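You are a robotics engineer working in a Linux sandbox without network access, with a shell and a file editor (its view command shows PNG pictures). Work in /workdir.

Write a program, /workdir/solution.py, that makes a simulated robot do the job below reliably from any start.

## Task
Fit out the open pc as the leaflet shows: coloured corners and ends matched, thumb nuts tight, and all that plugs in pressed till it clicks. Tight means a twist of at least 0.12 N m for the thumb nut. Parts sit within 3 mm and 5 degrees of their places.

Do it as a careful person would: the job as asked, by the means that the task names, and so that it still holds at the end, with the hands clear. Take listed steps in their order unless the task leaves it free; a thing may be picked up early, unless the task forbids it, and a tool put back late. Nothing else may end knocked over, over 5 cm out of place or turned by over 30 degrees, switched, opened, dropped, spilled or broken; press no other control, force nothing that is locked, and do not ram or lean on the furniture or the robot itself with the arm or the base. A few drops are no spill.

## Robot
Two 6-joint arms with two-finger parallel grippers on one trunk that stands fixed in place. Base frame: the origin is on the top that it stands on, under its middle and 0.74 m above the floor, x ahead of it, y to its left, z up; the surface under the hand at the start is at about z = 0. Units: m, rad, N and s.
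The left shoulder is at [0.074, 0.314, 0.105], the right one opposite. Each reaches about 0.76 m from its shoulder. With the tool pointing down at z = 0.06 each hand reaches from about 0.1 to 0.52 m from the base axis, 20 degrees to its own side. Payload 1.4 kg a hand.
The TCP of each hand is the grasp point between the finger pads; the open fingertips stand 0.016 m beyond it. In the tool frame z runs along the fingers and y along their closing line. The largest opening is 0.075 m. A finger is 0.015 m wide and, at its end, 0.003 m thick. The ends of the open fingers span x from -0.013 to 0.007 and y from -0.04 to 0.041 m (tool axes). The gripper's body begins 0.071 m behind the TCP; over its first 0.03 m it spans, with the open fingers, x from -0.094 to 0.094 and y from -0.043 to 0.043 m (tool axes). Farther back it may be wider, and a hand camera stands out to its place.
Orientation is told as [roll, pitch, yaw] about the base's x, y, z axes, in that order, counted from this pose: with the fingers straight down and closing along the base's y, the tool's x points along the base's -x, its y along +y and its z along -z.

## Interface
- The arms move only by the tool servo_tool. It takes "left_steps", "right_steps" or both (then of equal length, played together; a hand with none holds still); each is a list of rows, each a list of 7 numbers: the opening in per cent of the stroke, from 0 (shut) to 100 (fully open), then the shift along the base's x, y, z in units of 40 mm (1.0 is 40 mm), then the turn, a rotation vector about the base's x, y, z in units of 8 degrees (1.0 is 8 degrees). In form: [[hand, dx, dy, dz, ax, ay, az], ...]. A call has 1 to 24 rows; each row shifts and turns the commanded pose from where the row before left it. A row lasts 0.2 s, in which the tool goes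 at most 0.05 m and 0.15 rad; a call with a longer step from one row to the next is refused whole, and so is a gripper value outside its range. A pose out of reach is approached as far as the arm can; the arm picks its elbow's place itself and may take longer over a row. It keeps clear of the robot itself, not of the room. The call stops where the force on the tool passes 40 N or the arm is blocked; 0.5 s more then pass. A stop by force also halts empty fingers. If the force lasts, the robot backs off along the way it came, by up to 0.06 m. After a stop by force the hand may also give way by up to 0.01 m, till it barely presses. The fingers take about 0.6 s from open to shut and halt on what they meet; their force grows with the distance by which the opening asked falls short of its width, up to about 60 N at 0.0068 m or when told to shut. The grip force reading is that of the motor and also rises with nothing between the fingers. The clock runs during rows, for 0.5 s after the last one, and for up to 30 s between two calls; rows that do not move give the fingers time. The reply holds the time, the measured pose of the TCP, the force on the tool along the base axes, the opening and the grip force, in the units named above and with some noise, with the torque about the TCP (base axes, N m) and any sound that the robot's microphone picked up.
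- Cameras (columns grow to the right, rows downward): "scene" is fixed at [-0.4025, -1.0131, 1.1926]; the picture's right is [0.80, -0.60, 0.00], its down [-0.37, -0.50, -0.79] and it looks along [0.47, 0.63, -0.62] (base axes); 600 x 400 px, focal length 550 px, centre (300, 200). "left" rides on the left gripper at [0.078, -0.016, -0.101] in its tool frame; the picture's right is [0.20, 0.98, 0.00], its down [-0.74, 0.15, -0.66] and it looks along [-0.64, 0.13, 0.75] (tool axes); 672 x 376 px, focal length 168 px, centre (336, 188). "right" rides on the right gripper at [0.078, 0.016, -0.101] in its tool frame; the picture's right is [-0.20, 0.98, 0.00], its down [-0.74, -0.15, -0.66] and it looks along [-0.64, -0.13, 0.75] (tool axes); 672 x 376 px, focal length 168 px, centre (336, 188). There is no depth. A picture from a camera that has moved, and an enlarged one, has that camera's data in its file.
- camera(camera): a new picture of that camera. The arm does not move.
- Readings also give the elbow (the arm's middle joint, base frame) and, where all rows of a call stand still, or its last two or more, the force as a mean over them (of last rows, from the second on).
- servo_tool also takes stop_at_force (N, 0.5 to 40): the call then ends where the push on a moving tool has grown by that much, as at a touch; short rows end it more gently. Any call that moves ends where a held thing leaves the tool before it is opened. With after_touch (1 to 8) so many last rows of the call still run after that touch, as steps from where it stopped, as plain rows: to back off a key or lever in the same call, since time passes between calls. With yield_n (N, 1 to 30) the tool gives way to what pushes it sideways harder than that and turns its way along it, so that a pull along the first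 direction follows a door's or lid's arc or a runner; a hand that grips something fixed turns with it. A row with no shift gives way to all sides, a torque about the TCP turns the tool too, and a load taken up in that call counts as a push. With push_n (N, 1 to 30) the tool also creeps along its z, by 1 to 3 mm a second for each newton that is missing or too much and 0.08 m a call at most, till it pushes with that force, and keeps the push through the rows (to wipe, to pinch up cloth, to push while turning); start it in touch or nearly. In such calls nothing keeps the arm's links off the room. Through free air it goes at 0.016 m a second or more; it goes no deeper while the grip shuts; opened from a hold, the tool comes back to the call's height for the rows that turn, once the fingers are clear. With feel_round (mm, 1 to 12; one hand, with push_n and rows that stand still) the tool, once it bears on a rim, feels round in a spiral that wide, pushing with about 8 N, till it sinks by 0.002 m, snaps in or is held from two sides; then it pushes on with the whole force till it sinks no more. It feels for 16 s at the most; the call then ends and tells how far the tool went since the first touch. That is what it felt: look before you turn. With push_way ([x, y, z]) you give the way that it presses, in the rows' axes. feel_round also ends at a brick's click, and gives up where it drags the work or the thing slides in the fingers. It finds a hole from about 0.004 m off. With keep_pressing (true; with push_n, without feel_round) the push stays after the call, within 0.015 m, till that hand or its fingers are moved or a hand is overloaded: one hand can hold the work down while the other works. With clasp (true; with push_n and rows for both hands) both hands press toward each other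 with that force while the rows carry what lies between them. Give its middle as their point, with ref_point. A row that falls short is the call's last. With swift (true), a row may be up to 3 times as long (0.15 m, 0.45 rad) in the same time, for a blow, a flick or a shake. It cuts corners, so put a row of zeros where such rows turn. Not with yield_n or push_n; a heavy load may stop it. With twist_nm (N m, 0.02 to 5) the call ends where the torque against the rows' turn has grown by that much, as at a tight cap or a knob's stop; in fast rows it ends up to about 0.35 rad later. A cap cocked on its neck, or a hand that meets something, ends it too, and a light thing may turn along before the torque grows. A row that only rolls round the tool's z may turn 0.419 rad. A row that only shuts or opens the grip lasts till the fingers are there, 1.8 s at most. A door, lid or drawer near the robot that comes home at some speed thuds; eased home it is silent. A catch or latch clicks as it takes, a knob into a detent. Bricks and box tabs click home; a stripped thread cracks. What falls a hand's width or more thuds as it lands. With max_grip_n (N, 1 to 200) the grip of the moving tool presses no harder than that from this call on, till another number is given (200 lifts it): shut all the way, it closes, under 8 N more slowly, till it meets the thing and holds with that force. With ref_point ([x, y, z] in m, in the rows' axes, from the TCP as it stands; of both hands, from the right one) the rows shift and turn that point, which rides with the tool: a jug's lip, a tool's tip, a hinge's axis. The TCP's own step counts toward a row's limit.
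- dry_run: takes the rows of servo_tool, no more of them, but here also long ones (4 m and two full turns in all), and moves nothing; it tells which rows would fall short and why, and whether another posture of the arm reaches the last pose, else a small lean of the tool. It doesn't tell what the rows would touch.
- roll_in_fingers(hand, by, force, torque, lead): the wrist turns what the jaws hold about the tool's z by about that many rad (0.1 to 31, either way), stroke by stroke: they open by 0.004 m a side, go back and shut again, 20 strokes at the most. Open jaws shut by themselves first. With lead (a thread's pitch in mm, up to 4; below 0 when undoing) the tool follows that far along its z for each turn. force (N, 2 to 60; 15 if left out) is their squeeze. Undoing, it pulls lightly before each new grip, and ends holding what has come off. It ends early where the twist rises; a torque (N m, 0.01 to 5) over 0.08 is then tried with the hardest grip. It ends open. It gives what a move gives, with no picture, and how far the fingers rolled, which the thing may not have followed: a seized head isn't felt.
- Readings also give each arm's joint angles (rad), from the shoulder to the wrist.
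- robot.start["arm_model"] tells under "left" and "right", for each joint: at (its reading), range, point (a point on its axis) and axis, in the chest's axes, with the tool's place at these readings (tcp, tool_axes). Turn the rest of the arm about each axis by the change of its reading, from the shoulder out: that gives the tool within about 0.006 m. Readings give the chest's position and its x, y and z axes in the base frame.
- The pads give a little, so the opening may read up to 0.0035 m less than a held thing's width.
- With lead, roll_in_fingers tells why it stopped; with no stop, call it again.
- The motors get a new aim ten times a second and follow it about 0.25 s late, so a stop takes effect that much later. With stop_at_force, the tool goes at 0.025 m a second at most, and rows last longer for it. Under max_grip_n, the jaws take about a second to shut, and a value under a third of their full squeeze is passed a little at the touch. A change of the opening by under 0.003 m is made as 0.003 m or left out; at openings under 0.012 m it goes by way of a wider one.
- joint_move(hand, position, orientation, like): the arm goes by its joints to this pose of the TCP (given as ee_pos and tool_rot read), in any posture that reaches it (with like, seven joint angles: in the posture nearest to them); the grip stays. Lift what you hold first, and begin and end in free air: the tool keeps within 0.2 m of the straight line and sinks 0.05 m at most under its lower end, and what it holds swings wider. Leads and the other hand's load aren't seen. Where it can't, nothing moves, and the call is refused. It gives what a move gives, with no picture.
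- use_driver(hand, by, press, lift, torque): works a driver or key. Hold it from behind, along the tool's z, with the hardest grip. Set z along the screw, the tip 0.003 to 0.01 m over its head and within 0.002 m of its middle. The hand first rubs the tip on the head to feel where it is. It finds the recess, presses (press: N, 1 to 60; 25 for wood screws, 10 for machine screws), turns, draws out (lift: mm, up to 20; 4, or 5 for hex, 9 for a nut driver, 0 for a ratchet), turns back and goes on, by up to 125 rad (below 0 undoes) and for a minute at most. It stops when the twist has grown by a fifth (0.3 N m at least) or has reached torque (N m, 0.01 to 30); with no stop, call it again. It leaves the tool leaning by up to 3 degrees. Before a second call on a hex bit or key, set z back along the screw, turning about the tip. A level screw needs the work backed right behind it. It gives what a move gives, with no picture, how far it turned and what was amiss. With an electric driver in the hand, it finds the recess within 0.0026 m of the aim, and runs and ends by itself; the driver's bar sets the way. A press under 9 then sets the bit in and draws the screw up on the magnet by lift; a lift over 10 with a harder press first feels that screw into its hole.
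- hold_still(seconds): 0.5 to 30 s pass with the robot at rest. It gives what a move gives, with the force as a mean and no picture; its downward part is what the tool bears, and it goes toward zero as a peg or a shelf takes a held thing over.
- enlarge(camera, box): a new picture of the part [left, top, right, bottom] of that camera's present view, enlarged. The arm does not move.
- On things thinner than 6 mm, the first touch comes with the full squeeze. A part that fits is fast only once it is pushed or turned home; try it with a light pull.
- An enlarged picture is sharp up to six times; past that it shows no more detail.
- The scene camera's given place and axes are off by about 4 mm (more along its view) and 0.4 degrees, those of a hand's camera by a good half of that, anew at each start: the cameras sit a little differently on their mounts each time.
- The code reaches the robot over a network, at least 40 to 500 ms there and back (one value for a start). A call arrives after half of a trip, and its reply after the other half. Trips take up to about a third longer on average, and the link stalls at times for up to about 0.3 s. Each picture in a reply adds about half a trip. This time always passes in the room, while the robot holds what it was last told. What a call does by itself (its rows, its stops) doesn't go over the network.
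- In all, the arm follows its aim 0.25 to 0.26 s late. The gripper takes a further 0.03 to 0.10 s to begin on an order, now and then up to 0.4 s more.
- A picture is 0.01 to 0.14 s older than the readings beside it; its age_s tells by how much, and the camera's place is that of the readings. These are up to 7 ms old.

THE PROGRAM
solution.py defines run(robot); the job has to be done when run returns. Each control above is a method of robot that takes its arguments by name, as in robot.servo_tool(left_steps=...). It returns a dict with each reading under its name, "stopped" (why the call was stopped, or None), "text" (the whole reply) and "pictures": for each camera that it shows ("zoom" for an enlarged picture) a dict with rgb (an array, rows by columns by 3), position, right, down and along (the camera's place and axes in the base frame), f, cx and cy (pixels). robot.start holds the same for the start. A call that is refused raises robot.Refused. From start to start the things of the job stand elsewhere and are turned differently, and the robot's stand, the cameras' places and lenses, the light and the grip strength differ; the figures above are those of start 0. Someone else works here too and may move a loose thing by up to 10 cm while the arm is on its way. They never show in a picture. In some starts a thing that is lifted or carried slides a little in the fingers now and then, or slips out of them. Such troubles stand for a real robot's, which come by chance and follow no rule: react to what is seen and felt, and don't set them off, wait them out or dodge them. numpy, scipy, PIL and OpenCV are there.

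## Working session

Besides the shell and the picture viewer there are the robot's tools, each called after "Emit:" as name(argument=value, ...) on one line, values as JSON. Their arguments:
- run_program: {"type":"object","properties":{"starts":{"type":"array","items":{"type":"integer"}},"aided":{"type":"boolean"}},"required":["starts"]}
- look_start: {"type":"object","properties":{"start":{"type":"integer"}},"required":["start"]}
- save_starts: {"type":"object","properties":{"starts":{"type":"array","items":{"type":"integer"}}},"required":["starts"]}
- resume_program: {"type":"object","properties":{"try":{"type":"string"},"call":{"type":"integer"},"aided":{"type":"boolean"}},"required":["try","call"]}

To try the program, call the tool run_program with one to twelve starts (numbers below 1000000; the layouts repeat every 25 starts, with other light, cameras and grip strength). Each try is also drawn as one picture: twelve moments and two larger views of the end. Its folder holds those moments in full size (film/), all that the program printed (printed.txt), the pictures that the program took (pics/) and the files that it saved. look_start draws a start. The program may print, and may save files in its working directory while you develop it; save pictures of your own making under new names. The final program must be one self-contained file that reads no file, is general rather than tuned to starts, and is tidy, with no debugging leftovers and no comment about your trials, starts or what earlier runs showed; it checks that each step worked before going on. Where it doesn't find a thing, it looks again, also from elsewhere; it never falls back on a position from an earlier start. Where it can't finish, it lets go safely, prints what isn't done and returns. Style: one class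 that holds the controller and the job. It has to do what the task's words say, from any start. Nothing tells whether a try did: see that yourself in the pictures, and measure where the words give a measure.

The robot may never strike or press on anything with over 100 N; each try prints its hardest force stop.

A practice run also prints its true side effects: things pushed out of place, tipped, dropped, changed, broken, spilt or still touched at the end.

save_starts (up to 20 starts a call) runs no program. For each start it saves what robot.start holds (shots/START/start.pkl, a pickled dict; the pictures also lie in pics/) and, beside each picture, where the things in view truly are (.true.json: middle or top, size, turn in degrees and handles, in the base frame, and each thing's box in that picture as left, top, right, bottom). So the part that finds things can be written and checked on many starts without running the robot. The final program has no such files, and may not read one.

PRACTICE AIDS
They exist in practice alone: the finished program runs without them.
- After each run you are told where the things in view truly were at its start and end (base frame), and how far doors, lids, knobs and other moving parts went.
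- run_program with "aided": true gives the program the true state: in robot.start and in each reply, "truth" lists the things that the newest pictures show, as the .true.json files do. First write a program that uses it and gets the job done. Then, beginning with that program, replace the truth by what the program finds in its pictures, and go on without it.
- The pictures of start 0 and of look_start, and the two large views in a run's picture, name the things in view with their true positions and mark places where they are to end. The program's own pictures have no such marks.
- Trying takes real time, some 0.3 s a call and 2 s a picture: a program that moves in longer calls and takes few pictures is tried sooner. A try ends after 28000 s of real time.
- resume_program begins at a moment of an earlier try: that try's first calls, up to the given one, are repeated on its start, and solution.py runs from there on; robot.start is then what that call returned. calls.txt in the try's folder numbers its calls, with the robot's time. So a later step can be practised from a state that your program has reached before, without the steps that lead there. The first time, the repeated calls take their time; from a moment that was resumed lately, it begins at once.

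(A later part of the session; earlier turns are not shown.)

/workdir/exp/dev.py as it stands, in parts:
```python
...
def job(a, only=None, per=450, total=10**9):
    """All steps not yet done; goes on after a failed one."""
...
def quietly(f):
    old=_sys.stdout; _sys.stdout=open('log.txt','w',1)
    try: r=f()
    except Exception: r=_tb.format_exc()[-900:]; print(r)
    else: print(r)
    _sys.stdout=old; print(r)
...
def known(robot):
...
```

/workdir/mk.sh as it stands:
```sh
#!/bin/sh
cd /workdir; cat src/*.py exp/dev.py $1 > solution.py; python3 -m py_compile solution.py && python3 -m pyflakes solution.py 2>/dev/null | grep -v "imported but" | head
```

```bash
                left -= PITCH * max(angle, 0.5) / (2 * math.pi)
                stops = stops + 1 if tight else 0
        finally:
            self.grip(arm, 0.033)
        trace('tightened: left %.1f stops %d' % (left / MM, stops))  #dbg
        self.withdraw(arm, 0.7 * HOVER * UP)
        nut.pose = shifted(self.pc.pose @ place, max(left, 0) * UP)
        hands = self.post_witness(arm, nut.shape, nut.pose)
        height = self.check_seated(hands, nut, place)
        nut.pose = shifted(self.pc.pose @ place, max(height, 0) * UP)
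        return height < 1.8 * MM and stops == 2
''')
between('n_job.py','    def recover(','    def persist(','''    def recover(self):
        """Eases both hands off whatever they touch and takes them clear."""
        self.chart()
        for arm in sorted(self.arms, key=lambda arm: bool(arm.load)):
            try:
                self.relax(arm)
                if not arm.load and arm.width < MM:
                    self.grip(arm, 2 * SLACK)
                tool = self.tool(arm)
                room = lambda tools: self.room_for(arm, self.solve(arm, tools))
                if room(tool[None])[0] < 0.02:
                    ways = HOVER * np.array([UP, -tool[:3, Z]])
                    self.withdraw(arm, ways[(room(shifted(tool, ways / 3)) + room(shifted(tool, ways))).argmax()])
                self.anchor(arm)
                if not arm.load:
                    self.park(arm)
            except (Trouble, self.robot.Refused) as trouble:
                print(f"While clearing the hands, {trouble}.")

''')
sub('n_job.py','for _ in range(30):','for _ in range(6 * SETBACKS):')
between('n_job.py','    def advance(','    def get_ready(','''    def advance(self, kind, seat):
        """Does the next thing that brings a part of this kind into this seat; tells whether it is home."""
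        if self.pc.astray:
            self.look_for_pc()
        parts = [thing for thing in self.things if thing.kind and thing.kind.name == kind.name]
        for part in parts:
            if part.seat is not None and np.array_equal(part.seat, seat):
                return not kind.proud or self.tighten(part)
        for part in parts:
            if part.pose is None and (part.last is not None or all(p.pose is None or p.seat is not None for p in parts)):
                self.look_for(part)
        holder = next((arm for arm in self.arms if arm.load), None)
        if holder:
            self.feel_load(holder)
            plan = self.plan(holder.load.part, seat)
            plan.then() if plan.cost < np.inf else self.put_down(holder)
            return False
        loose = [part for part in parts if part.seat is None and part.pose is not None]
        if not loose:
            raise Trouble(f"no {kind.name} was found")
        strayed = [part for part in loose if self.in_pc(apply(part.pose, part.shape.middle)[None])[0]]
        part, plan = min(((part, self.plan(part, seat)) for part in strayed or loose), key=lambda pair: pair[1].cost)
        if plan.cost == np.inf:
            self.lose(part, "lies where no grip was found for it", doubted=True)
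        self.take(plan.arm, part, plan.grip)
        return False

    def let_go(self):
        """Puts what is held down on the table, gently, and takes both hands away."""
        for arm in self.arms * 3:
            try:
                if arm.load:
                    self.put_down(arm)
            except (Trouble, self.robot.Refused) as trouble:
                print(f"While letting go, {trouble}.")
                self.recover()
                self.setbacks.append(self.attempt)
        self.recover()

''')
# finding
between('i_find.py','    def spot(','    def map_clutter(','''    def spot(self, views, thing, allowed):
        """Enters where the views show a thing that is missing; gives how well they show it."""
        possible = lambda points: allowed(points) & (~self.in_pc(points) | (thing.kind.leans > 1))
        seen = detect(views, thing.kind, possible, self.present([thing]), self.random, thing.doubted)
        thing.seen = seen  #dbg
        if seen and seen.merit > thing.merit:
            thing.pose, thing.merit = bedded(thing.kind, seen.pose), seen.merit

    def look_for(self, part):
        """Looks for a part that is missing: near its last place, then at what is unknown, and then all over."""
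        around = lambda radius: lambda points: self.workable(points) & (length((points - part.last)[..., :2]) < radius)
        unknown = relief([], self.ground - self.fixtures)
        cluttered = lambda points: self.workable(points) & (room_over(unknown, points * [1, 1, 0] + 3 * MM * UP) < 0)
        stages = [(around(0.12), 4), (around(0.25), 6)] * (part.last is not None) + [(cluttered, 6), (self.workable, 12)]
        views, best, part.merit = [], None, 0
        for where, stops in stages:
            part.pose = None
            self.chart()
            places = self.work_area(0.015 if where is cluttered else 0.03, part.kind.leans > 1)
            if where(places).any():
                views += self.prepare(self.survey(places[where(places)], stops))
                self.spot(views, part, self.workable if where is cluttered else where)
            best = part.pose = best if part.pose is None else part.pose
            trace('look_for', part.kind.name, stops, *([part.pose[:3, 3] / MM, 'up', part.pose[Z, :3], 'merit %.2f' % part.merit] if part.merit else ['nothing']))  #dbg
            if part.merit > 0.22:
                break
        if part.pose is not None:
            shot(sorted(views, key=lambda v: -shown(v, apply(part.pose, part.shape.skin)))[:2], part.shape, part.pose, self.scene([part]), 'found')  #dbg
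            for view in views:
                cover(view.sketch, [(part.shape, part.pose)])
            middle = apply(part.pose, part.shape.middle)
            self.map_clutter(views, lambda points: self.workable(points) & (length((points - middle)[..., :2]) < 0.12))
        part.kind = part.kind if part.pose is not None else tumbled(part.kind)

    def look_for_pc(self):
        """Finds the PC anew after it was not seen at its place."""
        corners = np.array([(x, y, 0.03) for x in np.linspace(-0.15, 0.15, 7) for y in np.linspace(-0.2, 0.2, 9)])
        views = self.survey(apply(self.pc.pose, corners), 3)
        self.move_pc(self.find_pc(views, self.pc.pose))
        self.pc.astray = False

''')
sub('i_find.py','''    def work_area(''','''    def in_pc(self, points):
        return (np.abs(apply(inverse(self.pc.pose), points)[:, :2]) < self.pc.shape.high[:2]).all(1)

    def work_area(''')
sub('i_find.py','''            self.things.append(Record(kind=kind, shape=kind.shape, pose=None, last=None, seat=None))
            self.spot(views, self.things[-1], self.workable)
''','''            thing = Record(kind=kind, shape=kind.shape, pose=None, merit=0, last=None, doubted=[], misses=0, seat=None)
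            self.things.append(thing)
            self.spot(views, thing, self.workable)
            for view in views if thing.merit else []:
                cover(view.sketch, [(thing.shape, thing.pose)])
''')
sub('i_find.py','missing; gives how well they show it."""','missing, if they show it better than any before."""')
sub('g_robot.py','shape=pc_shape(), pose=None)','shape=pc_shape(), pose=None, astray=False)')
sub('h_calib.py','''    def find_pc(self, views):
        """Finds the PC roughly, from its large green board."""''','''    def find_pc(self, views, former=None):
        """The PC's rough pose, found from its large green board and its former pose."""''')
between('h_calib.py','        best = Record(found=0)\n        for heading','        raise Trouble("the PC was not found")','''        turns = spin(Z, np.array([0, 0.2, -0.2, 0.4, -0.4, 0.6, -0.6]))
        guesses = [] if former is None else [former, pose(former[:3, :3], middle - former[:3, :3] @ [0, 0.04, 0])]
        best = Record(found=0)
        for guess in guesses + list(pose(turns, middle - turns @ [0, 0.04, 0])):
            for view in sorted(views, key=lambda v: -shown(v, apply(guess, self.pc.shape.skin)))[:3]:
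                best = max(best, fit([view], self.pc.shape, guess, doubt(3, 14), rounds=5), key=lambda r: r.found)
            if best.found > (0.3 if former is None else 0.22):
                return level(best.pose)
''')
sub('n_job.py','        self.find_pc(views)','        self.pc.pose = self.find_pc(views)')
sub('a_head.py','def nudged(','''def level(frame):
    """The frame set upright on the table."""
    return pose(spin(Z, math.atan2(frame[Y, X], frame[X, X])), frame[:3, 3] * [1, 1, 0])


def nudged(''')
# vision
sub('d_vision2.py','def detect(views, kind, allowed, things, random):\n    """The likeliest thing of this kind that the views show and that is none of the known things, or None."""','def detect(views, kind, allowed, things, random, doubted=()):\n    """The likeliest thing of this kind that the views show and that is none of the known things, or None.\n\n    What shows at the doubted places counts for less."""')
sub('d_vision2.py','''            seen = weigh(views, kind, frame, scene)
''','''            seen = weigh(views, kind, frame, scene)
            seen.merit *= 0.8 ** sum(length(apply(seen.pose, kind.shape.middle) - place) < 0.015 for place in doubted)
''')
sub('d_vision2.py','consider(mistakable(kind, sightings[0].pose), 9)','consider(mistakable(kind, sightings[0].pose), 12)')
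between('d_vision2.py','def mistakable(','def weigh(','''def mistakable(kind, frame):
    """The poses for which this one is easily taken: the same thing turned round, or after a fall turned over."""
    shape = kind.shape
    if kind.leans > 1 and not kind.round:
        sides = [np.delete(shape.high - shape.low, axis) for axis in (X, Y, Z)]
        turns = [spin(axis, k * math.pi / 2) for axis in (X, Y, Z) for k in (1, 2, 3)
                 if k == 2 or sides[axis].max() < 1.4 * sides[axis].min()]
        return [frame @ pose(turn, shape.middle - turn @ shape.middle) for turn in turns]
    marked = np.concatenate([s.points for s in shape.solids if PAINT_NAMES[s.paint] == kind.marks[0]])
    pivots = [shape.middle] + [(marked.min(0) + marked.max(0)) / 2] * int(shape.high[X] > 0.06)
    return [turned(frame, pivot, k * math.pi / 2) for pivot in pivots for k in kind.doubles]


''')
sub('d_vision2.py','enough=0.45, wider=1):','enough=0.45, wider=1, clearly=1.1):')
sub('d_vision2.py','far.found > 1.1 * near.found','far.found > clearly * near.found')
sub('d_vision2.py','''    view.pose, view.tool = shift @ view.pose, shift @ view.tool
    view.own = [(view.own[0][0], view.tool)] + view.own[1:]
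    return seen.found
''','''    move_view(view, shift)
    return seen.found
''')
sub('d_vision2.py','def register(','''def move_view(view, shift):
    view.pose, view.tool = shift @ view.pose, shift @ view.tool
    view.own = [(view.own[0][0], view.tool)] + view.own[1:]


def register(''')
sub('c_models.py','''    return Record(**{**vars(kind), "rests": sides[:10]''','''    return kind if kind.leans > 1 else Record(**{**vars(kind), "rests": sides''')
sub('c_models.py','entry=16, symmetry=2, heights=(8,), force=FIRM)','entry=16, symmetry=2, heights=(8,), force=12)')
sub('c_models.py','heights=(0,), stands=True, force=FIRM),\n    ]','heights=(0,), stands=True, force=12),\n    ]')
sub('c_models.py','for y in (-20.8, -46.7)],','for y in (-20.5, -46.4)],')
sub('f_plan.py','SETBACKS = 7 ','SETBACKS = 12 ')
sub('f_plan.py','REGRIP = 4','THIN = 2.5 * MM    # a grip up to this width can\'t be told from an empty one by the opening\nREGRIP = 4')
sub('f_plan.py','def varied(','''def grip_of(load):
    return as_grips([(inverse(load.pose), load.width, 0)])


def holding(load, frame, height):
    """The tool's pose at which a held part is this high over a pose."""
    return shifted(frame, height * UP) @ inverse(load.pose)


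def varied(''')
sub('j_plan.py','grips = as_grips([(inverse(arm.load.pose), arm.load.width, 0)])','grips = grip_of(arm.load)')
between('j_plan.py','    def free_spots(','    def plan_relay(','''    def free_spots(self, radius, count, least=5 * MM):
        """Places where the table is bare within this radius, the handiest for both arms first."""
        places = np.array([(x, y, 0) for x in np.arange(0.1, 0.5, 0.015) for y in np.arange(-0.5, 0.5, 0.015)])
        disc = np.array([spin(Z, angle)[:, X] * r for angle in np.arange(0, 6.28, 0.3) for r in np.arange(0, radius, 0.006)])
        room = room_over(self.levels, places[:, None] + disc + 2 * MM * UP, 20).min(1)
        awkward = np.max([length(places - shoulder(side)) for side in (1, -1)], 0) - 4 * room + (room < 5 * MM)
        spots = []
        for place in places[np.argsort(awkward)][room[np.argsort(awkward)] > least]:
            if len(spots) < count and all(length(place - spot) > 0.04 for spot in spots):
                spots.append(place)
        return np.reshape(spots, (-1, 3))

''')
sub('j_plan.py','''        spots = self.free_spots(kind, 6) if kind.stands and best.cost > 2 + REGRIP else []
''','''        if not kind.stands or best.cost < 2 + REGRIP:
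            return best
        places = self.free_spots(length(kind.shape.high[:2]) + 0.006, 6)
        spots = pose(spin(Z, np.arange(12) * 30 * DEG), places[:, None]).reshape(-1, 4, 4)
''')
# dev harness
f='/workdir/exp/dev.py'
sub(f,"t.__dict__.setdefault('last',None);","t.__dict__.setdefault('last',None); t.__dict__.setdefault('doubted',[]); t.__dict__.setdefault('misses',0); t.__dict__.setdefault('merit',0.3);")
sub(f,"a.pc.kind=None","a.pc.kind=None; a.pc.__dict__.setdefault('astray',False)")
sub(f,"def steps(","""AUDIT=[]
def audit(arm,reply):
    if not reply['stopped'] and not any('out of reach' in k for k in reply):
        e=gap(arm.aim,chain(arm.side,arm.joints+lead_of(arm.side,arm.joints,arm.force,arm.torque)).tool); AUDIT.append((length(e[3:])/MM,length(e[:3])/DEG))
        trace('audit',np.array(AUDIT[-1]),level=3)
class Budget(Exception): pass
CAP=[10**9,10**9]
def steps(""")
sub(f,"s.n+=1; r=f(**a)","""s.n+=1
            if s.n>min(CAP): raise Budget('calls')
            r=f(**a)""")
sub(f,"r=f(**a); s.t","r=f(**a); s.t")
between(f,'def job(','def quietly(','''def job(a, only=None, per=450, total=10**9):
    """All steps not yet done; goes on after a failed one."""
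    out=[]; CAP[1]=a.robot.n+total
    for i,k in enumerate(a.kinds):
        for j,seat in enumerate(k.seats):
            there=[t for t in a.things if t.kind and t.kind.name==k.name and t.seat is not None and np.abs(t.seat-seat).max()<.005]
            if (only and (i,j) not in only and i not in only) or (there and (not k.proud or getattr(there[0],'tight',0))): continue
            if a.robot.n>=CAP[1] or any(x.load for x in a.arms): continue
            n=a.robot.n; print('== %d.%d'%(i,j),k.name); CAP[0]=n+per
            try:
                a.persist(a.advance,k,seat); out.append('%d.%d:%d%s'%(i,j,a.robot.n-n,'/%d'%len(a.setbacks) if a.setbacks else ''))
                for t in a.things: t.tight=t.seat is not None
            except Exception as e:
                print('FAILED',k.name,repr(e)); out.append('%d.%d:%s'%(i,j,'CAP' if isinstance(e,Budget) else 'FAIL' if isinstance(e,Trouble) else 'CRASH'))
                if not isinstance(e,(Trouble,Budget)): print(_tb.format_exc()[-1100:])
                CAP[0]=a.robot.n+60; CAP[1]+=60*(a.robot.n>CAP[1]); stop=isinstance(e,Budget) and a.robot.n>CAP[1]-61
                try: a.let_go()
                except Exception: print(_tb.format_exc()[-600:])
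                if stop: CAP[1]=0
            save(a,'after_%d_%d'%(i,j))
    CAP[:]=10**9,10**9
    a.recover()
    print('audit pct 50 90 99', np.percentile(AUDIT,[50,90,99],axis=0).T.ravel())
    return 'RESULT '+' '.join(out)+' calls %d time %.0f cpu %.0f'%(a.robot.n,a.robot.t,_tm.process_time())
''')
sub(f,"def fresh(robot,only=None):","def fresh(robot,only=None,**k):")
sub(f,"    return job(a,only)","    return job(a,only,**k)")
E
python3 /tmp/e2.py; cat > exp/t1.py <<'E'

def run(robot):
    quietly(lambda: job(known(robot), [3,4,5,6,7,8,9,10], 300, 1300))
E
./mk.sh exp/t1.py; cat dev/st.py | head -40; grep -n "look_around\|free_spots\|level\b" src/*.py | cut -c1-120 | grep -v "level=" 
```

```text
exec(open('/workdir/dev/all.py').read())
def stockviews(L):
    d=[g for r in ('034','033') for g in glob.glob('/workdir/runs/%s_start%d'%(r,L))][0]
    a=restore(Dummy(),d+'/state_*stock.pkl'); V=[]
    for v in pickle.load(open(d+'/stockviews.pk','rb')):
        v=Record(**v); v.arm=a.arms[v.arm=='right']; v.rgb=cv2.imdecode(v.rgb,1)
        v.own=[(s,f) for (s,_),f in zip(a.robot_scene(v.arm,v.tool),v.own)]; V.append(v)
    return a,V
def verdict(a,L):
    T=truth(L); out=[]; P=[t for t in a.things if t.kind and t.pose is not None]; used=set()
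    mid=lambda t: apply(t.pose,[0,0,.005] if t.kind.proud else t.shape.middle)
    A=[];B=[]
    for t in P:
        c=np.array([u['centre'] for u in T if u['name'].endswith(t.kind.name)])
        if len(c) and len(t.kind.seats)==1 and length(c-mid(t)).min()<.06: A.append(mid(t)); B.append(c[length(c-mid(t)).argmin()])
    A=np.array(A);B=np.array(B); s=least_squares(lambda x:(apply(pose(spin(Z,x[0]),[x[1],x[2],0]),A)-B).ravel(),[0,0,0],loss='soft_l1',f_scale=.003).x; W=pose(spin(Z,s[0]),[s[1],s[2],0])
    mid=lambda t: apply(W@t.pose,[0,0,.005] if t.kind.proud else t.shape.middle)
    for t in a.things:
        if t.kind and not len(t.kind.seats) and t.pose is not None: out.append('%s %d'%(t.kind.name[:3],math.atan2(t.pose[1,0],t.pose[0,0])/DEG)); continue
        if not t.kind: continue
        if t.pose is None: out.append(t.kind.name[:5]+' NONE'); continue
        c=[(length((np.array(u['centre'])-mid(t))[:2]),i) for i,u in enumerate(T) if u['name'].endswith(t.kind.name.replace(' holder',' foam holder')) and i not in used]
        e,i=min(c+[(9,-1)])
        if e<.022: used.add(i)
        if (e>.022 and len([u for u in T if u['name'].endswith(t.kind.name)])>=len(t.kind.seats)) or t.seen.merit<.2: out.append('%s %.2f %s'%(t.kind.name[:5],t.seen.merit,'ok' if e<.022 else '?%s'%np.round(mid(t)*1e3)))
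    names=tuple(k.name for k in a.kinds)
    return ' | '.join(out+['MISS %s %s'%(u['name'],np.array(u['centre'])*1e3) for i,u in enumerate(T) if u['name'].endswith(names) and i not in used])
if __name__=='__main__':
  for L in map(int,sys.argv[1:]):
    a,V=stockviews(L); t=time.time(); a.clutter*=0; a.read_stock(V); print(L,verdict(a,L),'t%.0f'%(time.time()-t),flush=True)
    a.robot=Record(n=0); os.makedirs('/workdir/runs/x_start%d'%L,exist_ok=True); os.chdir('/workdir/runs/x_start%d'%L); save(a,'stock')
src/a_head.py:70:def level(frame):
src/d_vision.py:90:    level = np.abs(depth[1:3] - points[:, 2]) < 1.5 * MM
src/d_vision.py:91:    seen = ((thing[1:3] == 0) & (solid[1:3] == shape.owner[edge]) & level).any(0)
src/d_vision.py:214:def on_level(view, pixels, height):
src/d_vision.py:230:        ends = on_level(view, pixel_grid(view.size, 6).reshape(-1, 2), 0)
src/d_vision2.py:122:        pixels = pixels[allowed(on_level(view, pixels, 0.02))]
src/d_vision2.py:318:    trace('   register', view.arm.name, 'found %.2f' % seen.found, log_rot(shift[:3, :3]) / DEG, (a
src/h_calib.py:74:            boards.append(on_level(view, 4.0 * np.c_[columns, rows], 0.012))
src/h_calib.py:88:                return level(best.pose)
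src/j_plan.py:105:    def free_spots(self, radius, count, least=5 * MM):
src/j_plan.py:121:        places = self.free_spots(length(kind.shape.high[:2]) + 0.006, 6)
src/k_work.py:16:        trace('   step z %.1f left' % (here[2, 3] / MM), (tool - here)[:3, 3] / MM, 'rot', gap(here, to
src/k_work.py:61:            trace('   press', force, 'moved', (self.tool(arm) - self.links(arm, joints).tool)[:3, 3] / 
src/l_look.py:102:        trace('PC MOVED', steps(self.pc.pose, level(frame)))  #dbg
src/l_look.py:103:        shift = level(frame) @ inverse(self.pc.pose)
src/m_hand.py:97:        spots = self.free_spots(length(part.shape.high - part.shape.low) / 2, 5, least=-1)
src/m_hand.py:226:        trace('stroke %.0f' % (length(gap(start, end)[:3]) / DEG), 'w %.1f tq' % (width / MM), arm.tor
```

```bash
cd /workdir; sed -i 's/^    level = np.abs(depth/    flush = np.abs(depth/; s/ & level).any(0)/ \& flush).any(0)/' src/d_vision.py; sed -n 88,94p src/d_vision.py | grep -n "level"; cat > exp/t1.py <<'E'

def run(robot):
    def go():
        a=known(robot)
        return job(a, {0:[0,1,(2,0)],1:[0,1,(2,0)],4:[6],5:[7,8],6:[7,4],8:[9],2:[8,5],3:[10,5],7:[6],9:[9],10:[7,4],11:[1,3]}[a.start_no], 260, 260)
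    quietly(go)
E
./mk.sh exp/t1.py
```

```text
(no output)
```

Emit:
run_program(starts=[0,1,4,5,6,8,2,3,7,9,10,11])

```text
start 0: the program ran to its end; ended at 657 s after 278 calls; force stops 0; side effects: none; picture: runs/038_start0/film.png
truly, at the start (base frame, m): processor middle [0.266, -0.085, 0.023], turned -94.0 degrees; large heat sink middle [0.41, -0.112, 0.018], turned -90.0 degrees; white case fan middle [0.254, -0.191, 0.036], turned -94.0 degrees; power supply middle [0.502, -0.119, 0.028], turned -2.0 degrees; thumb nut middle [0.201, 0.102, 0.008], turned 88.0 degrees; thumb nut middle [0.42, -0.264, 0.008], turned -79.0 degrees; thumb nut middle [0.107, 0.056, 0.008], turned -118.0 degrees; small heat sink middle [0.383, -0.207, 0.01], turned -91.0 degrees; memory module middle [0.212, 0.428, 0.029], turned -93.0 degrees; memory module middle [0.256, 0.425, 0.029], turned -93.0 degrees; graphics card middle [0.352, 0.421, 0.043], turned -93.0 degrees; network card middle [0.573, 0.384, 0.006], turned 8.0 degrees; disk drive middle [0.4, 0.418, 0.046], turned -93.0 degrees; disk drive middle [0.445, 0.415, 0.046], turned -93.0 degrees; plus key cap middle [0.424, -0.331, 0.006], turned -82.0 degrees; num lock key cap middle [0.348, -0.334, 0.006], turned -108.0 degrees
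truly, at the end (base frame, m): large heat sink middle [0.416, 0.166, 0.041], turned -90.0 degrees; white case fan middle [0.254, -0.191, 0.036], turned -94.0 degrees; power supply middle [0.502, -0.119, 0.028], turned -2.0 degrees; thumb nut middle [0.455, 0.203, 0.049], turned -138.0 degrees; thumb nut middle [0.42, -0.264, 0.008], turned -79.0 degrees; thumb nut middle [0.215, -0.149, 0.011], turned -163.0 degrees; red cooler fan middle [0.616, -0.173, 0.008], turned 65.0 degrees; memory module middle [0.212, 0.428, 0.029], turned -93.0 degrees; memory module middle [0.256, 0.425, 0.029], turned -93.0 degrees; graphics card middle [0.352, 0.421, 0.043], turned -93.0 degrees; network card middle [0.573, 0.384, 0.006], turned 8.0 degrees; disk drive middle [0.4, 0.418, 0.046], turned -93.0 degrees; disk drive middle [0.445, 0.415, 0.046], turned -93.0 degrees; two key cap middle [0.276, -0.442, 0.006], turned -108.0 degrees; three key cap middle [0.279, -0.386, 0.006], turned -68.0 degrees; one key cap middle [0.279, -0.336, 0.006], turned -71.0 degrees
RESULT 0.0:48 1.0:50 2.0:CAP calls 280 time 657 cpu 16

start 1: the program ran to its end; ended at 644 s after 278 calls; force stops 0; side effects: none; picture: runs/038_start1/film.png
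truly, at the start (base frame, m): processor middle [0.268, -0.392, 0.023], turned -93.0 degrees; large heat sink middle [0.151, -0.414, 0.018], turned 149.0 degrees; white case fan middle [0.259, -0.498, 0.036], turned -93.0 degrees; power supply middle [0.531, -0.41, 0.028], turned 94.0 degrees; thumb nut middle [0.397, -0.433, 0.008], turned 21.0 degrees; thumb nut middle [0.188, -0.262, 0.008], turned 24.0 degrees; thumb nut middle [0.187, -0.015, 0.008], turned 88.0 degrees; thumb nut middle [0.332, -0.406, 0.016], turned 81.0 degrees; red cooler fan middle [0.533, -0.504, 0.008], turned 179.0 degrees; small heat sink middle [0.392, -0.381, 0.01], turned 135.0 degrees; memory module middle [0.206, 0.185, 0.029], turned -104.0 degrees; memory module middle [0.248, 0.174, 0.029], turned -104.0 degrees; graphics card middle [0.342, 0.151, 0.043], turned -104.0 degrees; network card middle [0.291, 0.26, 0.017], turned -78.0 degrees; disk drive middle [0.388, 0.138, 0.046], turned -104.0 degrees; disk drive middle [0.433, 0.127, 0.046], turned -104.0 degrees
truly, at the end (base frame, m): large heat sink middle [0.417, -0.085, 0.042], turned -90.0 degrees; white case fan middle [0.26, -0.497, 0.036], turned -94.0 degrees; power supply middle [0.531, -0.41, 0.028], turned 94.0 degrees; thumb nut middle [0.397, -0.433, 0.008], turned 21.0 degrees; thumb nut middle [0.455, -0.047, 0.049], turned -109.0 degrees; red cooler fan middle [0.533, -0.504, 0.008], turned 179.0 degrees; small heat sink middle [0.392, -0.381, 0.01], turned 135.0 degrees; memory module middle [0.206, 0.185, 0.029], turned -104.0 degrees; memory module middle [0.248, 0.174, 0.029], turned -104.0 degrees; graphics card middle [0.342, 0.151, 0.043], turned -104.0 degrees; network card middle [0.291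, 0.26, 0.017], turned -78.0 degrees; disk drive middle [0.388, 0.138, 0.046], turned -104.0 degrees; disk drive middle [0.433, 0.127, 0.046], turned -104.0 degrees; purple usb lead middle [0.212, 0.46, 0.003]; pegged foam holder middle [0.289, -0.449, 0.01], turned -93.0 degrees; purple usb plug middle [0.316, 0.429, 0.005], turned -90.0 degrees
RESULT 0.0:54 1.0:56 2.0:CAP calls 280 time 644 cpu 20

start 4: the program ran to its end; ended at 205 s after 115 calls; force stops 1, the hardest at 40 N; side effects: none; picture: runs/038_start4/film.png
truly, at the start (base frame, m): processor middle [0.261, -0.054, 0.023], turned -90.0 degrees; large heat sink middle [0.396, -0.079, 0.018], turned -86.0 degrees; white case fan middle [0.257, -0.16, 0.036], turned -90.0 degrees; power supply middle [0.58, -0.166, 0.028], turned -128.0 degrees; thumb nut middle [0.122, 0.147, 0.008], turned -135.0 degrees; thumb nut middle [0.138, -0.188, 0.008], turned 29.0 degrees; thumb nut middle [0.5, -0.077, 0.008], turned -67.0 degrees; red cooler fan middle [0.097, -0.069, 0.008], turned 23.0 degrees; small heat sink middle [0.377, -0.196, 0.01], turned -99.0 degrees; memory module middle [0.273, 0.416, 0.029], turned -88.0 degrees; memory module middle [0.317, 0.417, 0.029], turned -88.0 degrees; graphics card middle [0.413, 0.421, 0.043], turned -88.0 degrees; network card middle [0.17, 0.375, 0.006], turned 111.0 degrees; disk drive middle [0.461, 0.422, 0.046], turned -88.0 degrees; disk drive middle [0.507, 0.423, 0.046], turned -88.0 degrees; plus key cap middle [0.424, -0.281, 0.006], turned -82.0 degrees
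truly, at the end (base frame, m): processor middle [0.261, -0.054, 0.023], turned -90.0 degrees; large heat sink middle [0.396, -0.079, 0.018], turned -86.0 degrees; white case fan middle [0.257, -0.16, 0.036], turned -90.0 degrees; power supply middle [0.58, -0.166, 0.028], turned -128.0 degrees; thumb nut middle [0.122, 0.147, 0.008], turned -135.0 degrees; thumb nut middle [0.198, -0.246, 0.008], turned 167.0 degrees; thumb nut middle [0.5, -0.077, 0.008], turned -67.0 degrees; red cooler fan middle [0.097, -0.069, 0.008], turned 23.0 degrees; small heat sink middle [0.377, -0.196, 0.01], turned -99.0 degrees; memory module middle [0.39, 0.124, 0.032], turned 0.0 degrees; memory module middle [0.39, 0.15, 0.032], turned 0.0 degrees; graphics card middle [0.413, 0.421, 0.043], turned -88.0 degrees; network card middle [0.17, 0.375, 0.006], turned 111.0 degrees; disk drive middle [0.461, 0.422, 0.046], turned -88.0 degrees; disk drive middle [0.507, 0.423, 0.046], turned -88.0 degrees; two key cap middle [0.276, -0.392, 0.006], turned -108.0 degrees
RESULT 6.0:53 6.1:48 calls 115 time 205 cpu 8

start 5: the program ran to its end; ended at 408 s after 209 calls; force stops 0; side effects: none; picture: runs/038_start5/film.png
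truly, at the start (base frame, m): processor middle [0.261, -0.154, 0.023], turned -90.0 degrees; large heat sink middle [0.41, -0.164, 0.018], turned -90.0 degrees; white case fan middle [0.257, -0.26, 0.036], turned -90.0 degrees; power supply middle [0.504, -0.137, 0.028], turned -1.0 degrees; thumb nut middle [0.212, 0.003, 0.008], turned -167.0 degrees; thumb nut middle [0.196, -0.245, 0.008], turned 156.0 degrees; thumb nut middle [0.166, 0.084, 0.008], turned -144.0 degrees; thumb nut middle [0.145, -0.25, 0.008], turned 147.0 degrees; red cooler fan middle [0.486, -0.264, 0.008], turned 127.0 degrees; small heat sink middle [0.116, -0.149, 0.01], turned 83.0 degrees; memory module middle [0.271, 0.36, 0.029], turned -89.0 degrees; memory module middle [0.315, 0.36, 0.029], turned -89.0 degrees; graphics card middle [0.182, 0.182, 0.008], turned -12.0 degrees; network card middle [0.171, 0.36, 0.006], turned -108.0 degrees; disk drive middle [0.459, 0.362, 0.046], turned -89.0 degrees; disk drive middle [0.505, 0.363, 0.046], turned -89.0 degrees
truly, at the end (base frame, m): processor middle [0.261, -0.154, 0.023], turned -90.0 degrees; large heat sink middle [0.41, -0.164, 0.018], turned -90.0 degrees; power supply middle [0.504, -0.137, 0.028], turned -1.0 degrees; thumb nut middle [0.212, 0.003, 0.008], turned -167.0 degrees; thumb nut middle [0.196, -0.245, 0.008], turned 156.0 degrees; thumb nut middle [0.166, 0.084, 0.008], turned -144.0 degrees; thumb nut middle [0.145, -0.25, 0.008], turned 147.0 degrees; red cooler fan middle [0.486, -0.264, 0.008], turned 127.0 degrees; memory module middle [0.271, 0.36, 0.029], turned -89.0 degrees; memory module middle [0.315, 0.36, 0.029], turned -89.0 degrees; graphics card middle [0.338, 0.14, 0.046], turned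 -90.0 degrees; network card middle [0.286, 0.168, 0.042], turned -91.0 degrees; disk drive middle [0.459, 0.362, 0.046], turned -89.0 degrees; disk drive middle [0.505, 0.363, 0.046], turned -89.0 degrees; three key cap middle [0.279, -0.436, 0.006], turned -68.0 degrees; one key cap middle [0.279, -0.386, 0.006], turned -71.0 degrees
RESULT 7.0:94 8.0:100 calls 209 time 408 cpu 13

start 6: the program ran to its end; ended at 304 s after 170 calls; force stops 0; side effects: none; picture: runs/038_start6/film.png
truly, at the start (base frame, m): processor middle [0.193, -0.212, 0.023], turned -85.0 degrees; large heat sink middle [0.083, -0.114, 0.018], turned 165.0 degrees; white case fan middle [0.198, -0.318, 0.036], turned -85.0 degrees; power supply middle [0.462, -0.195, 0.028], turned -5.0 degrees; thumb nut middle [0.494, -0.275, 0.008], turned -21.0 degrees; thumb nut middle [0.564, -0.289, 0.008], turned -13.0 degrees; thumb nut middle [0.203, 0.1, 0.008], turned -128.0 degrees; thumb nut middle [0.591, -0.342, 0.008], turned 178.0 degrees; red cooler fan middle [0.445, -0.356, 0.008], turned -80.0 degrees; small heat sink middle [0.613, -0.242, 0.01], turned -179.0 degrees; memory module middle [0.27, 0.326, 0.029], turned -92.0 degrees; memory module middle [0.314, 0.325, 0.029], turned -92.0 degrees; graphics card middle [0.504, 0.417, 0.013], turned -178.0 degrees; network card middle [0.165, 0.296, 0.006], turned 63.0 degrees; disk drive middle [0.457, 0.319, 0.046], turned -92.0 degrees; disk drive middle [0.503, 0.317, 0.046], turned -92.0 degrees
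truly, at the end (base frame, m): processor middle [0.193, -0.212, 0.023], turned -85.0 degrees; large heat sink middle [0.083, -0.114, 0.018], turned 165.0 degrees; white case fan middle [0.198, -0.318, 0.036], turned -85.0 degrees; power supply middle [0.462, -0.195, 0.028], turned -5.0 degrees; thumb nut middle [0.494, -0.275, 0.008], turned -21.0 degrees; thumb nut middle [0.564, -0.289, 0.008], turned -13.0 degrees; thumb nut middle [0.203, 0.1, 0.008], turned -128.0 degrees; thumb nut middle [0.591, -0.342, 0.008], turned 178.0 degrees; red cooler fan middle [0.445, -0.356, 0.008], turned -80.0 degrees; small heat sink middle [0.29, -0.013, 0.023], turned -91.0 degrees; memory module middle [0.27, 0.326, 0.029], turned -92.0 degrees; memory module middle [0.314, 0.325, 0.029], turned -92.0 degrees; graphics card middle [0.504, 0.417, 0.013], turned -178.0 degrees; network card middle [0.286, 0.118, 0.042], turned -90.0 degrees; disk drive middle [0.457, 0.319, 0.046], turned -92.0 degrees; disk drive middle [0.503, 0.317, 0.046], turned -92.0 degrees
RESULT 4.0:62 7.0:94 calls 170 time 304 cpu 11

start 8: the program ran to its end; ended at 245 s after 128 calls; force stops 0; side effects: none; picture: runs/038_start8/film.png
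truly, at the start (base frame, m): large heat sink middle [0.403, -0.254, 0.018], turned -86.0 degrees; white case fan middle [0.259, -0.358, 0.036], turned -90.0 degrees; power supply middle [0.539, -0.342, 0.028], turned 19.0 degrees; thumb nut middle [0.16, -0.392, 0.008], turned 85.0 degrees; thumb nut middle [0.216, -0.017, 0.008], turned -169.0 degrees; thumb nut middle [0.075, -0.11, 0.008], turned 80.0 degrees; thumb nut middle [0.368, -0.415, 0.008], turned 121.0 degrees; red cooler fan middle [0.444, -0.378, 0.008], turned -74.0 degrees; small heat sink middle [0.485, -0.46, 0.01], turned 113.0 degrees; memory module middle [0.262, 0.27, 0.029], turned -92.0 degrees; memory module middle [0.306, 0.268, 0.029], turned -92.0 degrees; graphics card middle [0.392, 0.35, 0.04], turned 81.0 degrees; network card middle [0.166, 0.202, 0.006], turned 174.0 degrees; disk drive middle [0.45, 0.262, 0.046], turned -92.0 degrees; disk drive middle [0.496, 0.26, 0.046], turned -92.0 degrees; slotted foam holder middle [0.38, 0.265, 0.014], turned -92.0 degrees
truly, at the end (base frame, m): processor middle [0.262, -0.252, 0.023], turned -90.0 degrees; large heat sink middle [0.403, -0.254, 0.018], turned -86.0 degrees; white case fan middle [0.259, -0.358, 0.036], turned -90.0 degrees; power supply middle [0.539, -0.342, 0.028], turned 19.0 degrees; thumb nut middle [0.16, -0.392, 0.008], turned 85.0 degrees; thumb nut middle [0.216, -0.017, 0.008], turned -169.0 degrees; thumb nut middle [0.368, -0.415, 0.008], turned 121.0 degrees; red cooler fan middle [0.444, -0.378, 0.008], turned -74.0 degrees; small heat sink middle [0.485, -0.46, 0.01], turned 113.0 degrees; memory module middle [0.262, 0.27, 0.029], turned -92.0 degrees; memory module middle [0.306, 0.268, 0.029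], turned -92.0 degrees; graphics card middle [0.392, 0.35, 0.04], turned 81.0 degrees; network card middle [0.166, 0.202, 0.006], turned 174.0 degrees; disk drive middle [0.316, -0.112, 0.044], turned 0.0 degrees; disk drive middle [0.316, -0.148, 0.044], turned 0.0 degrees; one key cap middle [0.279, -0.486, 0.006], turned -71.0 degrees
RESULT 9.0:54 9.1:58 calls 128 time 245 cpu 8

start 2: the program ran to its end; ended at 485 s after 277 calls; force stops 0; side effects: none; picture: runs/038_start2/film.png
truly, at the start (base frame, m): large heat sink middle [0.401, -0.177, 0.018], turned -83.0 degrees; white case fan middle [0.257, -0.26, 0.036], turned -90.0 degrees; power supply middle [0.635, -0.216, 0.028], turned -10.0 degrees; thumb nut middle [0.179, 0.059, 0.008], turned -43.0 degrees; thumb nut middle [0.121, -0.033, 0.008], turned -115.0 degrees; thumb nut middle [0.384, -0.319, 0.008], turned -4.0 degrees; thumb nut middle [0.496, -0.151, 0.008], turned -138.0 degrees; red cooler fan middle [0.516, -0.278, 0.008], turned 139.0 degrees; memory module middle [0.257, 0.367, 0.029], turned -97.0 degrees; memory module middle [0.301, 0.362, 0.029], turned -97.0 degrees; graphics card middle [0.512, 0.139, 0.008], turned 89.0 degrees; network card middle [0.198, 0.318, 0.006], turned 78.0 degrees; disk drive middle [0.444, 0.344, 0.046], turned -97.0 degrees; disk drive middle [0.489, 0.338, 0.046], turned -97.0 degrees; slotted foam holder middle [0.374, 0.353, 0.014], turned -97.0 degrees; plus key cap middle [0.424, -0.381, 0.006], turned -82.0 degrees
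truly, at the end (base frame, m): processor middle [0.261, -0.154, 0.023], turned -90.0 degrees; large heat sink middle [0.401, -0.177, 0.018], turned -83.0 degrees; white case fan middle [0.446, 0.182, 0.04], turned -6.0 degrees; power supply middle [0.635, -0.216, 0.028], turned -10.0 degrees; thumb nut middle [0.384, -0.319, 0.008], turned -4.0 degrees; thumb nut middle [0.496, -0.151, 0.008], turned -138.0 degrees; red cooler fan middle [0.516, -0.278, 0.008], turned 139.0 degrees; small heat sink middle [0.187, -0.155, 0.01], turned -164.0 degrees; memory module middle [0.257, 0.367, 0.029], turned -97.0 degrees; memory module middle [0.301, 0.362, 0.029], turned -97.0 degrees; graphics card middle [0.532, 0.097, 0.02], turned 88.0 degrees; network card middle [0.198, 0.318, 0.006], turned 78.0 degrees; disk drive middle [0.444, 0.344, 0.046], turned -97.0 degrees; disk drive middle [0.489, 0.338, 0.046], turned -97.0 degrees; three key cap middle [0.279, -0.436, 0.006], turned -68.0 degrees; one key cap middle [0.279, -0.386, 0.006], turned -71.0 degrees
RESULT 5.0:97 8.0:CAP calls 278 time 486 cpu 26

start 3: the program ran to its end; ended at 385 s after 191 calls; force stops 0; side effects: none; picture: runs/038_start3/film.png
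truly, at the start (base frame, m): processor middle [0.252, -0.049, 0.023], turned -93.0 degrees; large heat sink middle [0.415, -0.079, 0.018], turned -102.0 degrees; white case fan middle [0.242, -0.154, 0.036], turned -93.0 degrees; power supply middle [0.619, -0.14, 0.028], turned 2.0 degrees; thumb nut middle [0.307, -0.214, 0.012], turned -130.0 degrees; thumb nut middle [0.17, -0.036, 0.008], turned -68.0 degrees; thumb nut middle [0.145, -0.172, 0.008], turned 17.0 degrees; thumb nut middle [0.204, -0.271, 0.008], turned 94.0 degrees; red cooler fan middle [0.123, 0.119, 0.008], turned -161.0 degrees; small heat sink middle [0.384, -0.201, 0.01], turned -121.0 degrees; memory module middle [0.307, 0.491, 0.029], turned -87.0 degrees; memory module middle [0.351, 0.493, 0.029], turned -87.0 degrees; graphics card middle [0.236, 0.392, 0.008], turned -14.0 degrees; network card middle [0.181, 0.483, 0.006], turned 180.0 degrees; disk drive middle [0.494, 0.501, 0.046], turned -87.0 degrees; disk drive middle [0.54, 0.504, 0.046], turned -87.0 degrees
truly, at the end (base frame, m): processor middle [0.252, -0.049, 0.023], turned -94.0 degrees; large heat sink middle [0.415, -0.079, 0.018], turned -102.0 degrees; white case fan middle [0.418, 0.293, 0.04], turned 0.0 degrees; power supply middle [0.425, 0.07, 0.034], turned -90.0 degrees; thumb nut middle [0.304, -0.217, 0.011], turned -136.0 degrees; thumb nut middle [0.17, -0.036, 0.008], turned -68.0 degrees; thumb nut middle [0.204, -0.271, 0.008], turned 94.0 degrees; small heat sink middle [0.384, -0.201, 0.01], turned -121.0 degrees; memory module middle [0.307, 0.491, 0.029], turned -87.0 degrees; memory module middle [0.351, 0.493, 0.029], turned -87.0 degrees; graphics card middle [0.236, 0.392, 0.008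], turned -14.0 degrees; network card middle [0.181, 0.483, 0.006], turned 180.0 degrees; disk drive middle [0.494, 0.501, 0.046], turned -87.0 degrees; disk drive middle [0.54, 0.504, 0.046], turned -87.0 degrees; two key cap middle [0.276, -0.392, 0.006], turned -108.0 degrees; three key cap middle [0.279, -0.336, 0.006], turned -68.0 degrees
RESULT 5.0:69 10.0:107/1 calls 191 time 384 cpu 13

start 7: the program ran to its end; ended at 277 s after 156 calls; force stops 0; side effects: none; picture: runs/038_start7/film.png
truly, at the start (base frame, m): processor middle [0.233, -0.183, 0.023], turned -91.0 degrees; large heat sink middle [0.41, -0.173, 0.018], turned -89.0 degrees; white case fan middle [0.228, -0.289, 0.036], turned -91.0 degrees; power supply middle [0.499, -0.144, 0.028], turned -1.0 degrees; thumb nut middle [0.473, -0.292, 0.008], turned 169.0 degrees; thumb nut middle [0.389, -0.315, 0.008], turned 65.0 degrees; thumb nut middle [0.218, 0.016, 0.008], turned 81.0 degrees; thumb nut middle [0.555, -0.255, 0.008], turned 145.0 degrees; red cooler fan middle [0.03, -0.161, 0.008], turned -100.0 degrees; small heat sink middle [0.652, -0.289, 0.01], turned 68.0 degrees; memory module middle [0.229, 0.372, 0.029], turned -85.0 degrees; memory module middle [0.273, 0.376, 0.029], turned -85.0 degrees; graphics card middle [0.452, 0.276, 0.008], turned 15.0 degrees; network card middle [0.176, 0.371, 0.011], turned -22.0 degrees; disk drive middle [0.416, 0.388, 0.046], turned -85.0 degrees; disk drive middle [0.462, 0.391, 0.046], turned -85.0 degrees
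truly, at the end (base frame, m): processor middle [0.233, -0.183, 0.023], turned -91.0 degrees; large heat sink middle [0.41, -0.173, 0.018], turned -89.0 degrees; white case fan middle [0.228, -0.289, 0.036], turned -91.0 degrees; power supply middle [0.499, -0.144, 0.028], turned -1.0 degrees; thumb nut middle [0.473, -0.292, 0.008], turned 169.0 degrees; thumb nut middle [0.389, -0.315, 0.008], turned 65.0 degrees; thumb nut middle [0.218, 0.016, 0.008], turned 81.0 degrees; thumb nut middle [0.555, -0.255, 0.008], turned 145.0 degrees; small heat sink middle [0.652, -0.289, 0.01], turned 68.0 degrees; memory module middle [0.39, 0.024, 0.032], turned 0.0 degrees; memory module middle [0.39, 0.05, 0.032], turned 0.0 degrees; graphics card middle [0.452, 0.276, 0.008], turned 15.0 degrees; network card middle [0.176, 0.371, 0.011], turned -22.0 degrees; disk drive middle [0.416, 0.388, 0.046], turned -85.0 degrees; disk drive middle [0.462, 0.391, 0.046], turned -85.0 degrees; one key cap middle [0.279, -0.386, 0.006], turned -71.0 degrees
RESULT 6.0:63 6.1:79 calls 156 time 277 cpu 9

start 9: the program ran to its end; ended at 254 s after 121 calls; force stops 0; side effects: none; picture: runs/038_start9/film.png
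truly, at the start (base frame, m): processor middle [0.261, -0.054, 0.023], turned -90.0 degrees; large heat sink middle [0.403, -0.056, 0.018], turned -76.0 degrees; white case fan middle [0.257, -0.16, 0.036], turned -90.0 degrees; power supply middle [0.5, -0.187, 0.028], turned -144.0 degrees; thumb nut middle [0.094, 0.061, 0.008], turned 141.0 degrees; thumb nut middle [0.154, -0.222, 0.008], turned -89.0 degrees; thumb nut middle [0.152, 0.096, 0.008], turned -112.0 degrees; thumb nut middle [0.189, 0.022, 0.008], turned 13.0 degrees; red cooler fan middle [0.178, -0.131, 0.008], turned 178.0 degrees; small heat sink middle [0.394, -0.19, 0.01], turned -74.0 degrees; memory module middle [0.172, 0.441, 0.029], turned -83.0 degrees; memory module middle [0.216, 0.447, 0.029], turned -83.0 degrees; graphics card middle [0.454, 0.545, 0.008], turned 132.0 degrees; network card middle [0.111, 0.486, 0.006], turned 114.0 degrees; disk drive middle [0.359, 0.465, 0.046], turned -83.0 degrees; disk drive middle [0.405, 0.471, 0.046], turned -83.0 degrees
truly, at the end (base frame, m): processor middle [0.261, -0.054, 0.023], turned -90.0 degrees; large heat sink middle [0.403, -0.056, 0.018], turned -76.0 degrees; white case fan middle [0.257, -0.16, 0.036], turned -90.0 degrees; power supply middle [0.5, -0.187, 0.028], turned -144.0 degrees; thumb nut middle [0.094, 0.061, 0.008], turned 141.0 degrees; thumb nut middle [0.152, 0.096, 0.008], turned -112.0 degrees; thumb nut middle [0.189, 0.022, 0.008], turned 13.0 degrees; red cooler fan middle [0.178, -0.131, 0.008], turned 178.0 degrees; small heat sink middle [0.394, -0.19, 0.01], turned -74.0 degrees; memory module middle [0.173, 0.442, 0.029], turned -83.0 degrees; memory module middle [0.216, 0.447, 0.029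], turned -83.0 degrees; graphics card middle [0.454, 0.545, 0.008], turned 132.0 degrees; disk drive middle [0.316, 0.052, 0.044], turned 0.0 degrees; disk drive middle [0.316, 0.088, 0.044], turned 0.0 degrees; two key cap middle [0.276, -0.392, 0.006], turned -108.0 degrees; slotted foam holder middle [0.29, 0.456, 0.014], turned -83.0 degrees
RESULT 9.0:52 9.1:53 calls 121 time 254 cpu 8

start 10: the program ran to its end; ended at 641 s after 293 calls; force stops 0; side effects: none; picture: runs/038_start10/film.png
truly, at the start (base frame, m): processor middle [0.261, -0.054, 0.023], turned -90.0 degrees; large heat sink middle [0.405, -0.037, 0.018], turned -88.0 degrees; white case fan middle [0.257, -0.16, 0.036], turned -90.0 degrees; power supply middle [0.503, -0.06, 0.028], turned 0.0 degrees; thumb nut middle [0.368, -0.126, 0.008], turned -108.0 degrees; thumb nut middle [0.1, -0.12, 0.008], turned 43.0 degrees; thumb nut middle [0.157, 0.08, 0.008], turned 75.0 degrees; thumb nut middle [0.178, -0.029, 0.008], turned -91.0 degrees; red cooler fan middle [0.41, -0.219, 0.008], turned 70.0 degrees; small heat sink middle [0.427, -0.134, 0.01], turned -43.0 degrees; memory module middle [0.147, 0.48, 0.029], turned -100.0 degrees; memory module middle [0.19, 0.472, 0.029], turned -100.0 degrees; graphics card middle [0.284, 0.455, 0.043], turned -100.0 degrees; network card middle [0.428, 0.459, 0.01], turned -87.0 degrees; disk drive middle [0.332, 0.446, 0.046], turned -100.0 degrees; disk drive middle [0.377, 0.438, 0.046], turned -100.0 degrees
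truly, at the end (base frame, m): processor middle [0.261, -0.054, 0.023], turned -90.0 degrees; large heat sink middle [0.405, -0.037, 0.018], turned -88.0 degrees; white case fan middle [0.257, -0.16, 0.036], turned -90.0 degrees; power supply middle [0.503, -0.06, 0.028], turned 0.0 degrees; thumb nut middle [0.368, -0.126, 0.008], turned -108.0 degrees; thumb nut middle [0.1, -0.12, 0.008], turned 43.0 degrees; thumb nut middle [0.157, 0.08, 0.008], turned 75.0 degrees; thumb nut middle [0.178, -0.029, 0.008], turned -91.0 degrees; red cooler fan middle [0.41, -0.219, 0.008], turned 70.0 degrees; small heat sink middle [0.092, -0.052, 0.01], turned -135.0 degrees; memory module middle [0.147, 0.48, 0.029], turned -100.0 degrees; memory module middle [0.19, 0.472, 0.029], turned -100.0 degrees; graphics card middle [0.284, 0.455, 0.043], turned -100.0 degrees; network card middle [0.428, 0.459, 0.01], turned -87.0 degrees; disk drive middle [0.332, 0.446, 0.046], turned -100.0 degrees; disk drive middle [0.377, 0.438, 0.046], turned -100.0 degrees
RESULT 4.0:CAP calls 294 time 641 cpu 12

start 11: the program ran to its end; ended at 216 s after 119 calls; force stops 0; side effects: none; picture: runs/038_start11/film.png
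truly, at the start (base frame, m): processor middle [0.261, 0.146, 0.023], turned -90.0 degrees; large heat sink middle [0.401, 0.146, 0.018], turned -91.0 degrees; power supply middle [0.519, 0.106, 0.028], turned 111.0 degrees; thumb nut middle [0.055, 0.167, 0.008], turned 91.0 degrees; thumb nut middle [0.176, 0.298, 0.008], turned -180.0 degrees; thumb nut middle [0.661, 0.1, 0.008], turned -8.0 degrees; red cooler fan middle [0.393, 0.006, 0.008], turned -73.0 degrees; small heat sink middle [0.502, -0.016, 0.01], turned 179.0 degrees; memory module middle [0.236, 0.616, 0.029], turned -91.0 degrees; memory module middle [0.28, 0.616, 0.029], turned -91.0 degrees; graphics card middle [0.17, 0.617, 0.008], turned -112.0 degrees; network card middle [0.164, 0.48, 0.006], turned 7.0 degrees; disk drive middle [0.424, 0.615, 0.046], turned -91.0 degrees; disk drive middle [0.47, 0.614, 0.046], turned -91.0 degrees; number pad middle [0.366, -0.29, 0.008], turned -90.0 degrees; open pc middle [0.368, 0.37, 0.02], turned -90.0 degrees
truly, at the end (base frame, m): processor middle [0.261, 0.146, 0.023], turned -90.0 degrees; large heat sink middle [0.418, 0.416, 0.041], turned -90.0 degrees; white case fan middle [0.257, 0.04, 0.036], turned -90.0 degrees; power supply middle [0.519, 0.106, 0.028], turned 111.0 degrees; thumb nut middle [0.055, 0.167, 0.008], turned 91.0 degrees; thumb nut middle [0.176, 0.298, 0.008], turned -180.0 degrees; thumb nut middle [0.187, 0.133, 0.008], turned 177.0 degrees; thumb nut middle [0.661, 0.1, 0.008], turned -8.0 degrees; red cooler fan middle [0.418, 0.416, 0.059], turned 0.0 degrees; small heat sink middle [0.502, -0.016, 0.01], turned 179.0 degrees; memory module middle [0.236, 0.616, 0.029], turned -91.0 degrees; memory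 module middle [0.28, 0.616, 0.029], turned -91.0 degrees; graphics card middle [0.17, 0.617, 0.008], turned -112.0 degrees; network card middle [0.164, 0.48, 0.006], turned 7.0 degrees; disk drive middle [0.424, 0.615, 0.046], turned -91.0 degrees; disk drive middle [0.47, 0.614, 0.046], turned -91.0 degrees
RESULT 1.0:58 3.0:47 calls 119 time 216 cpu 10
```

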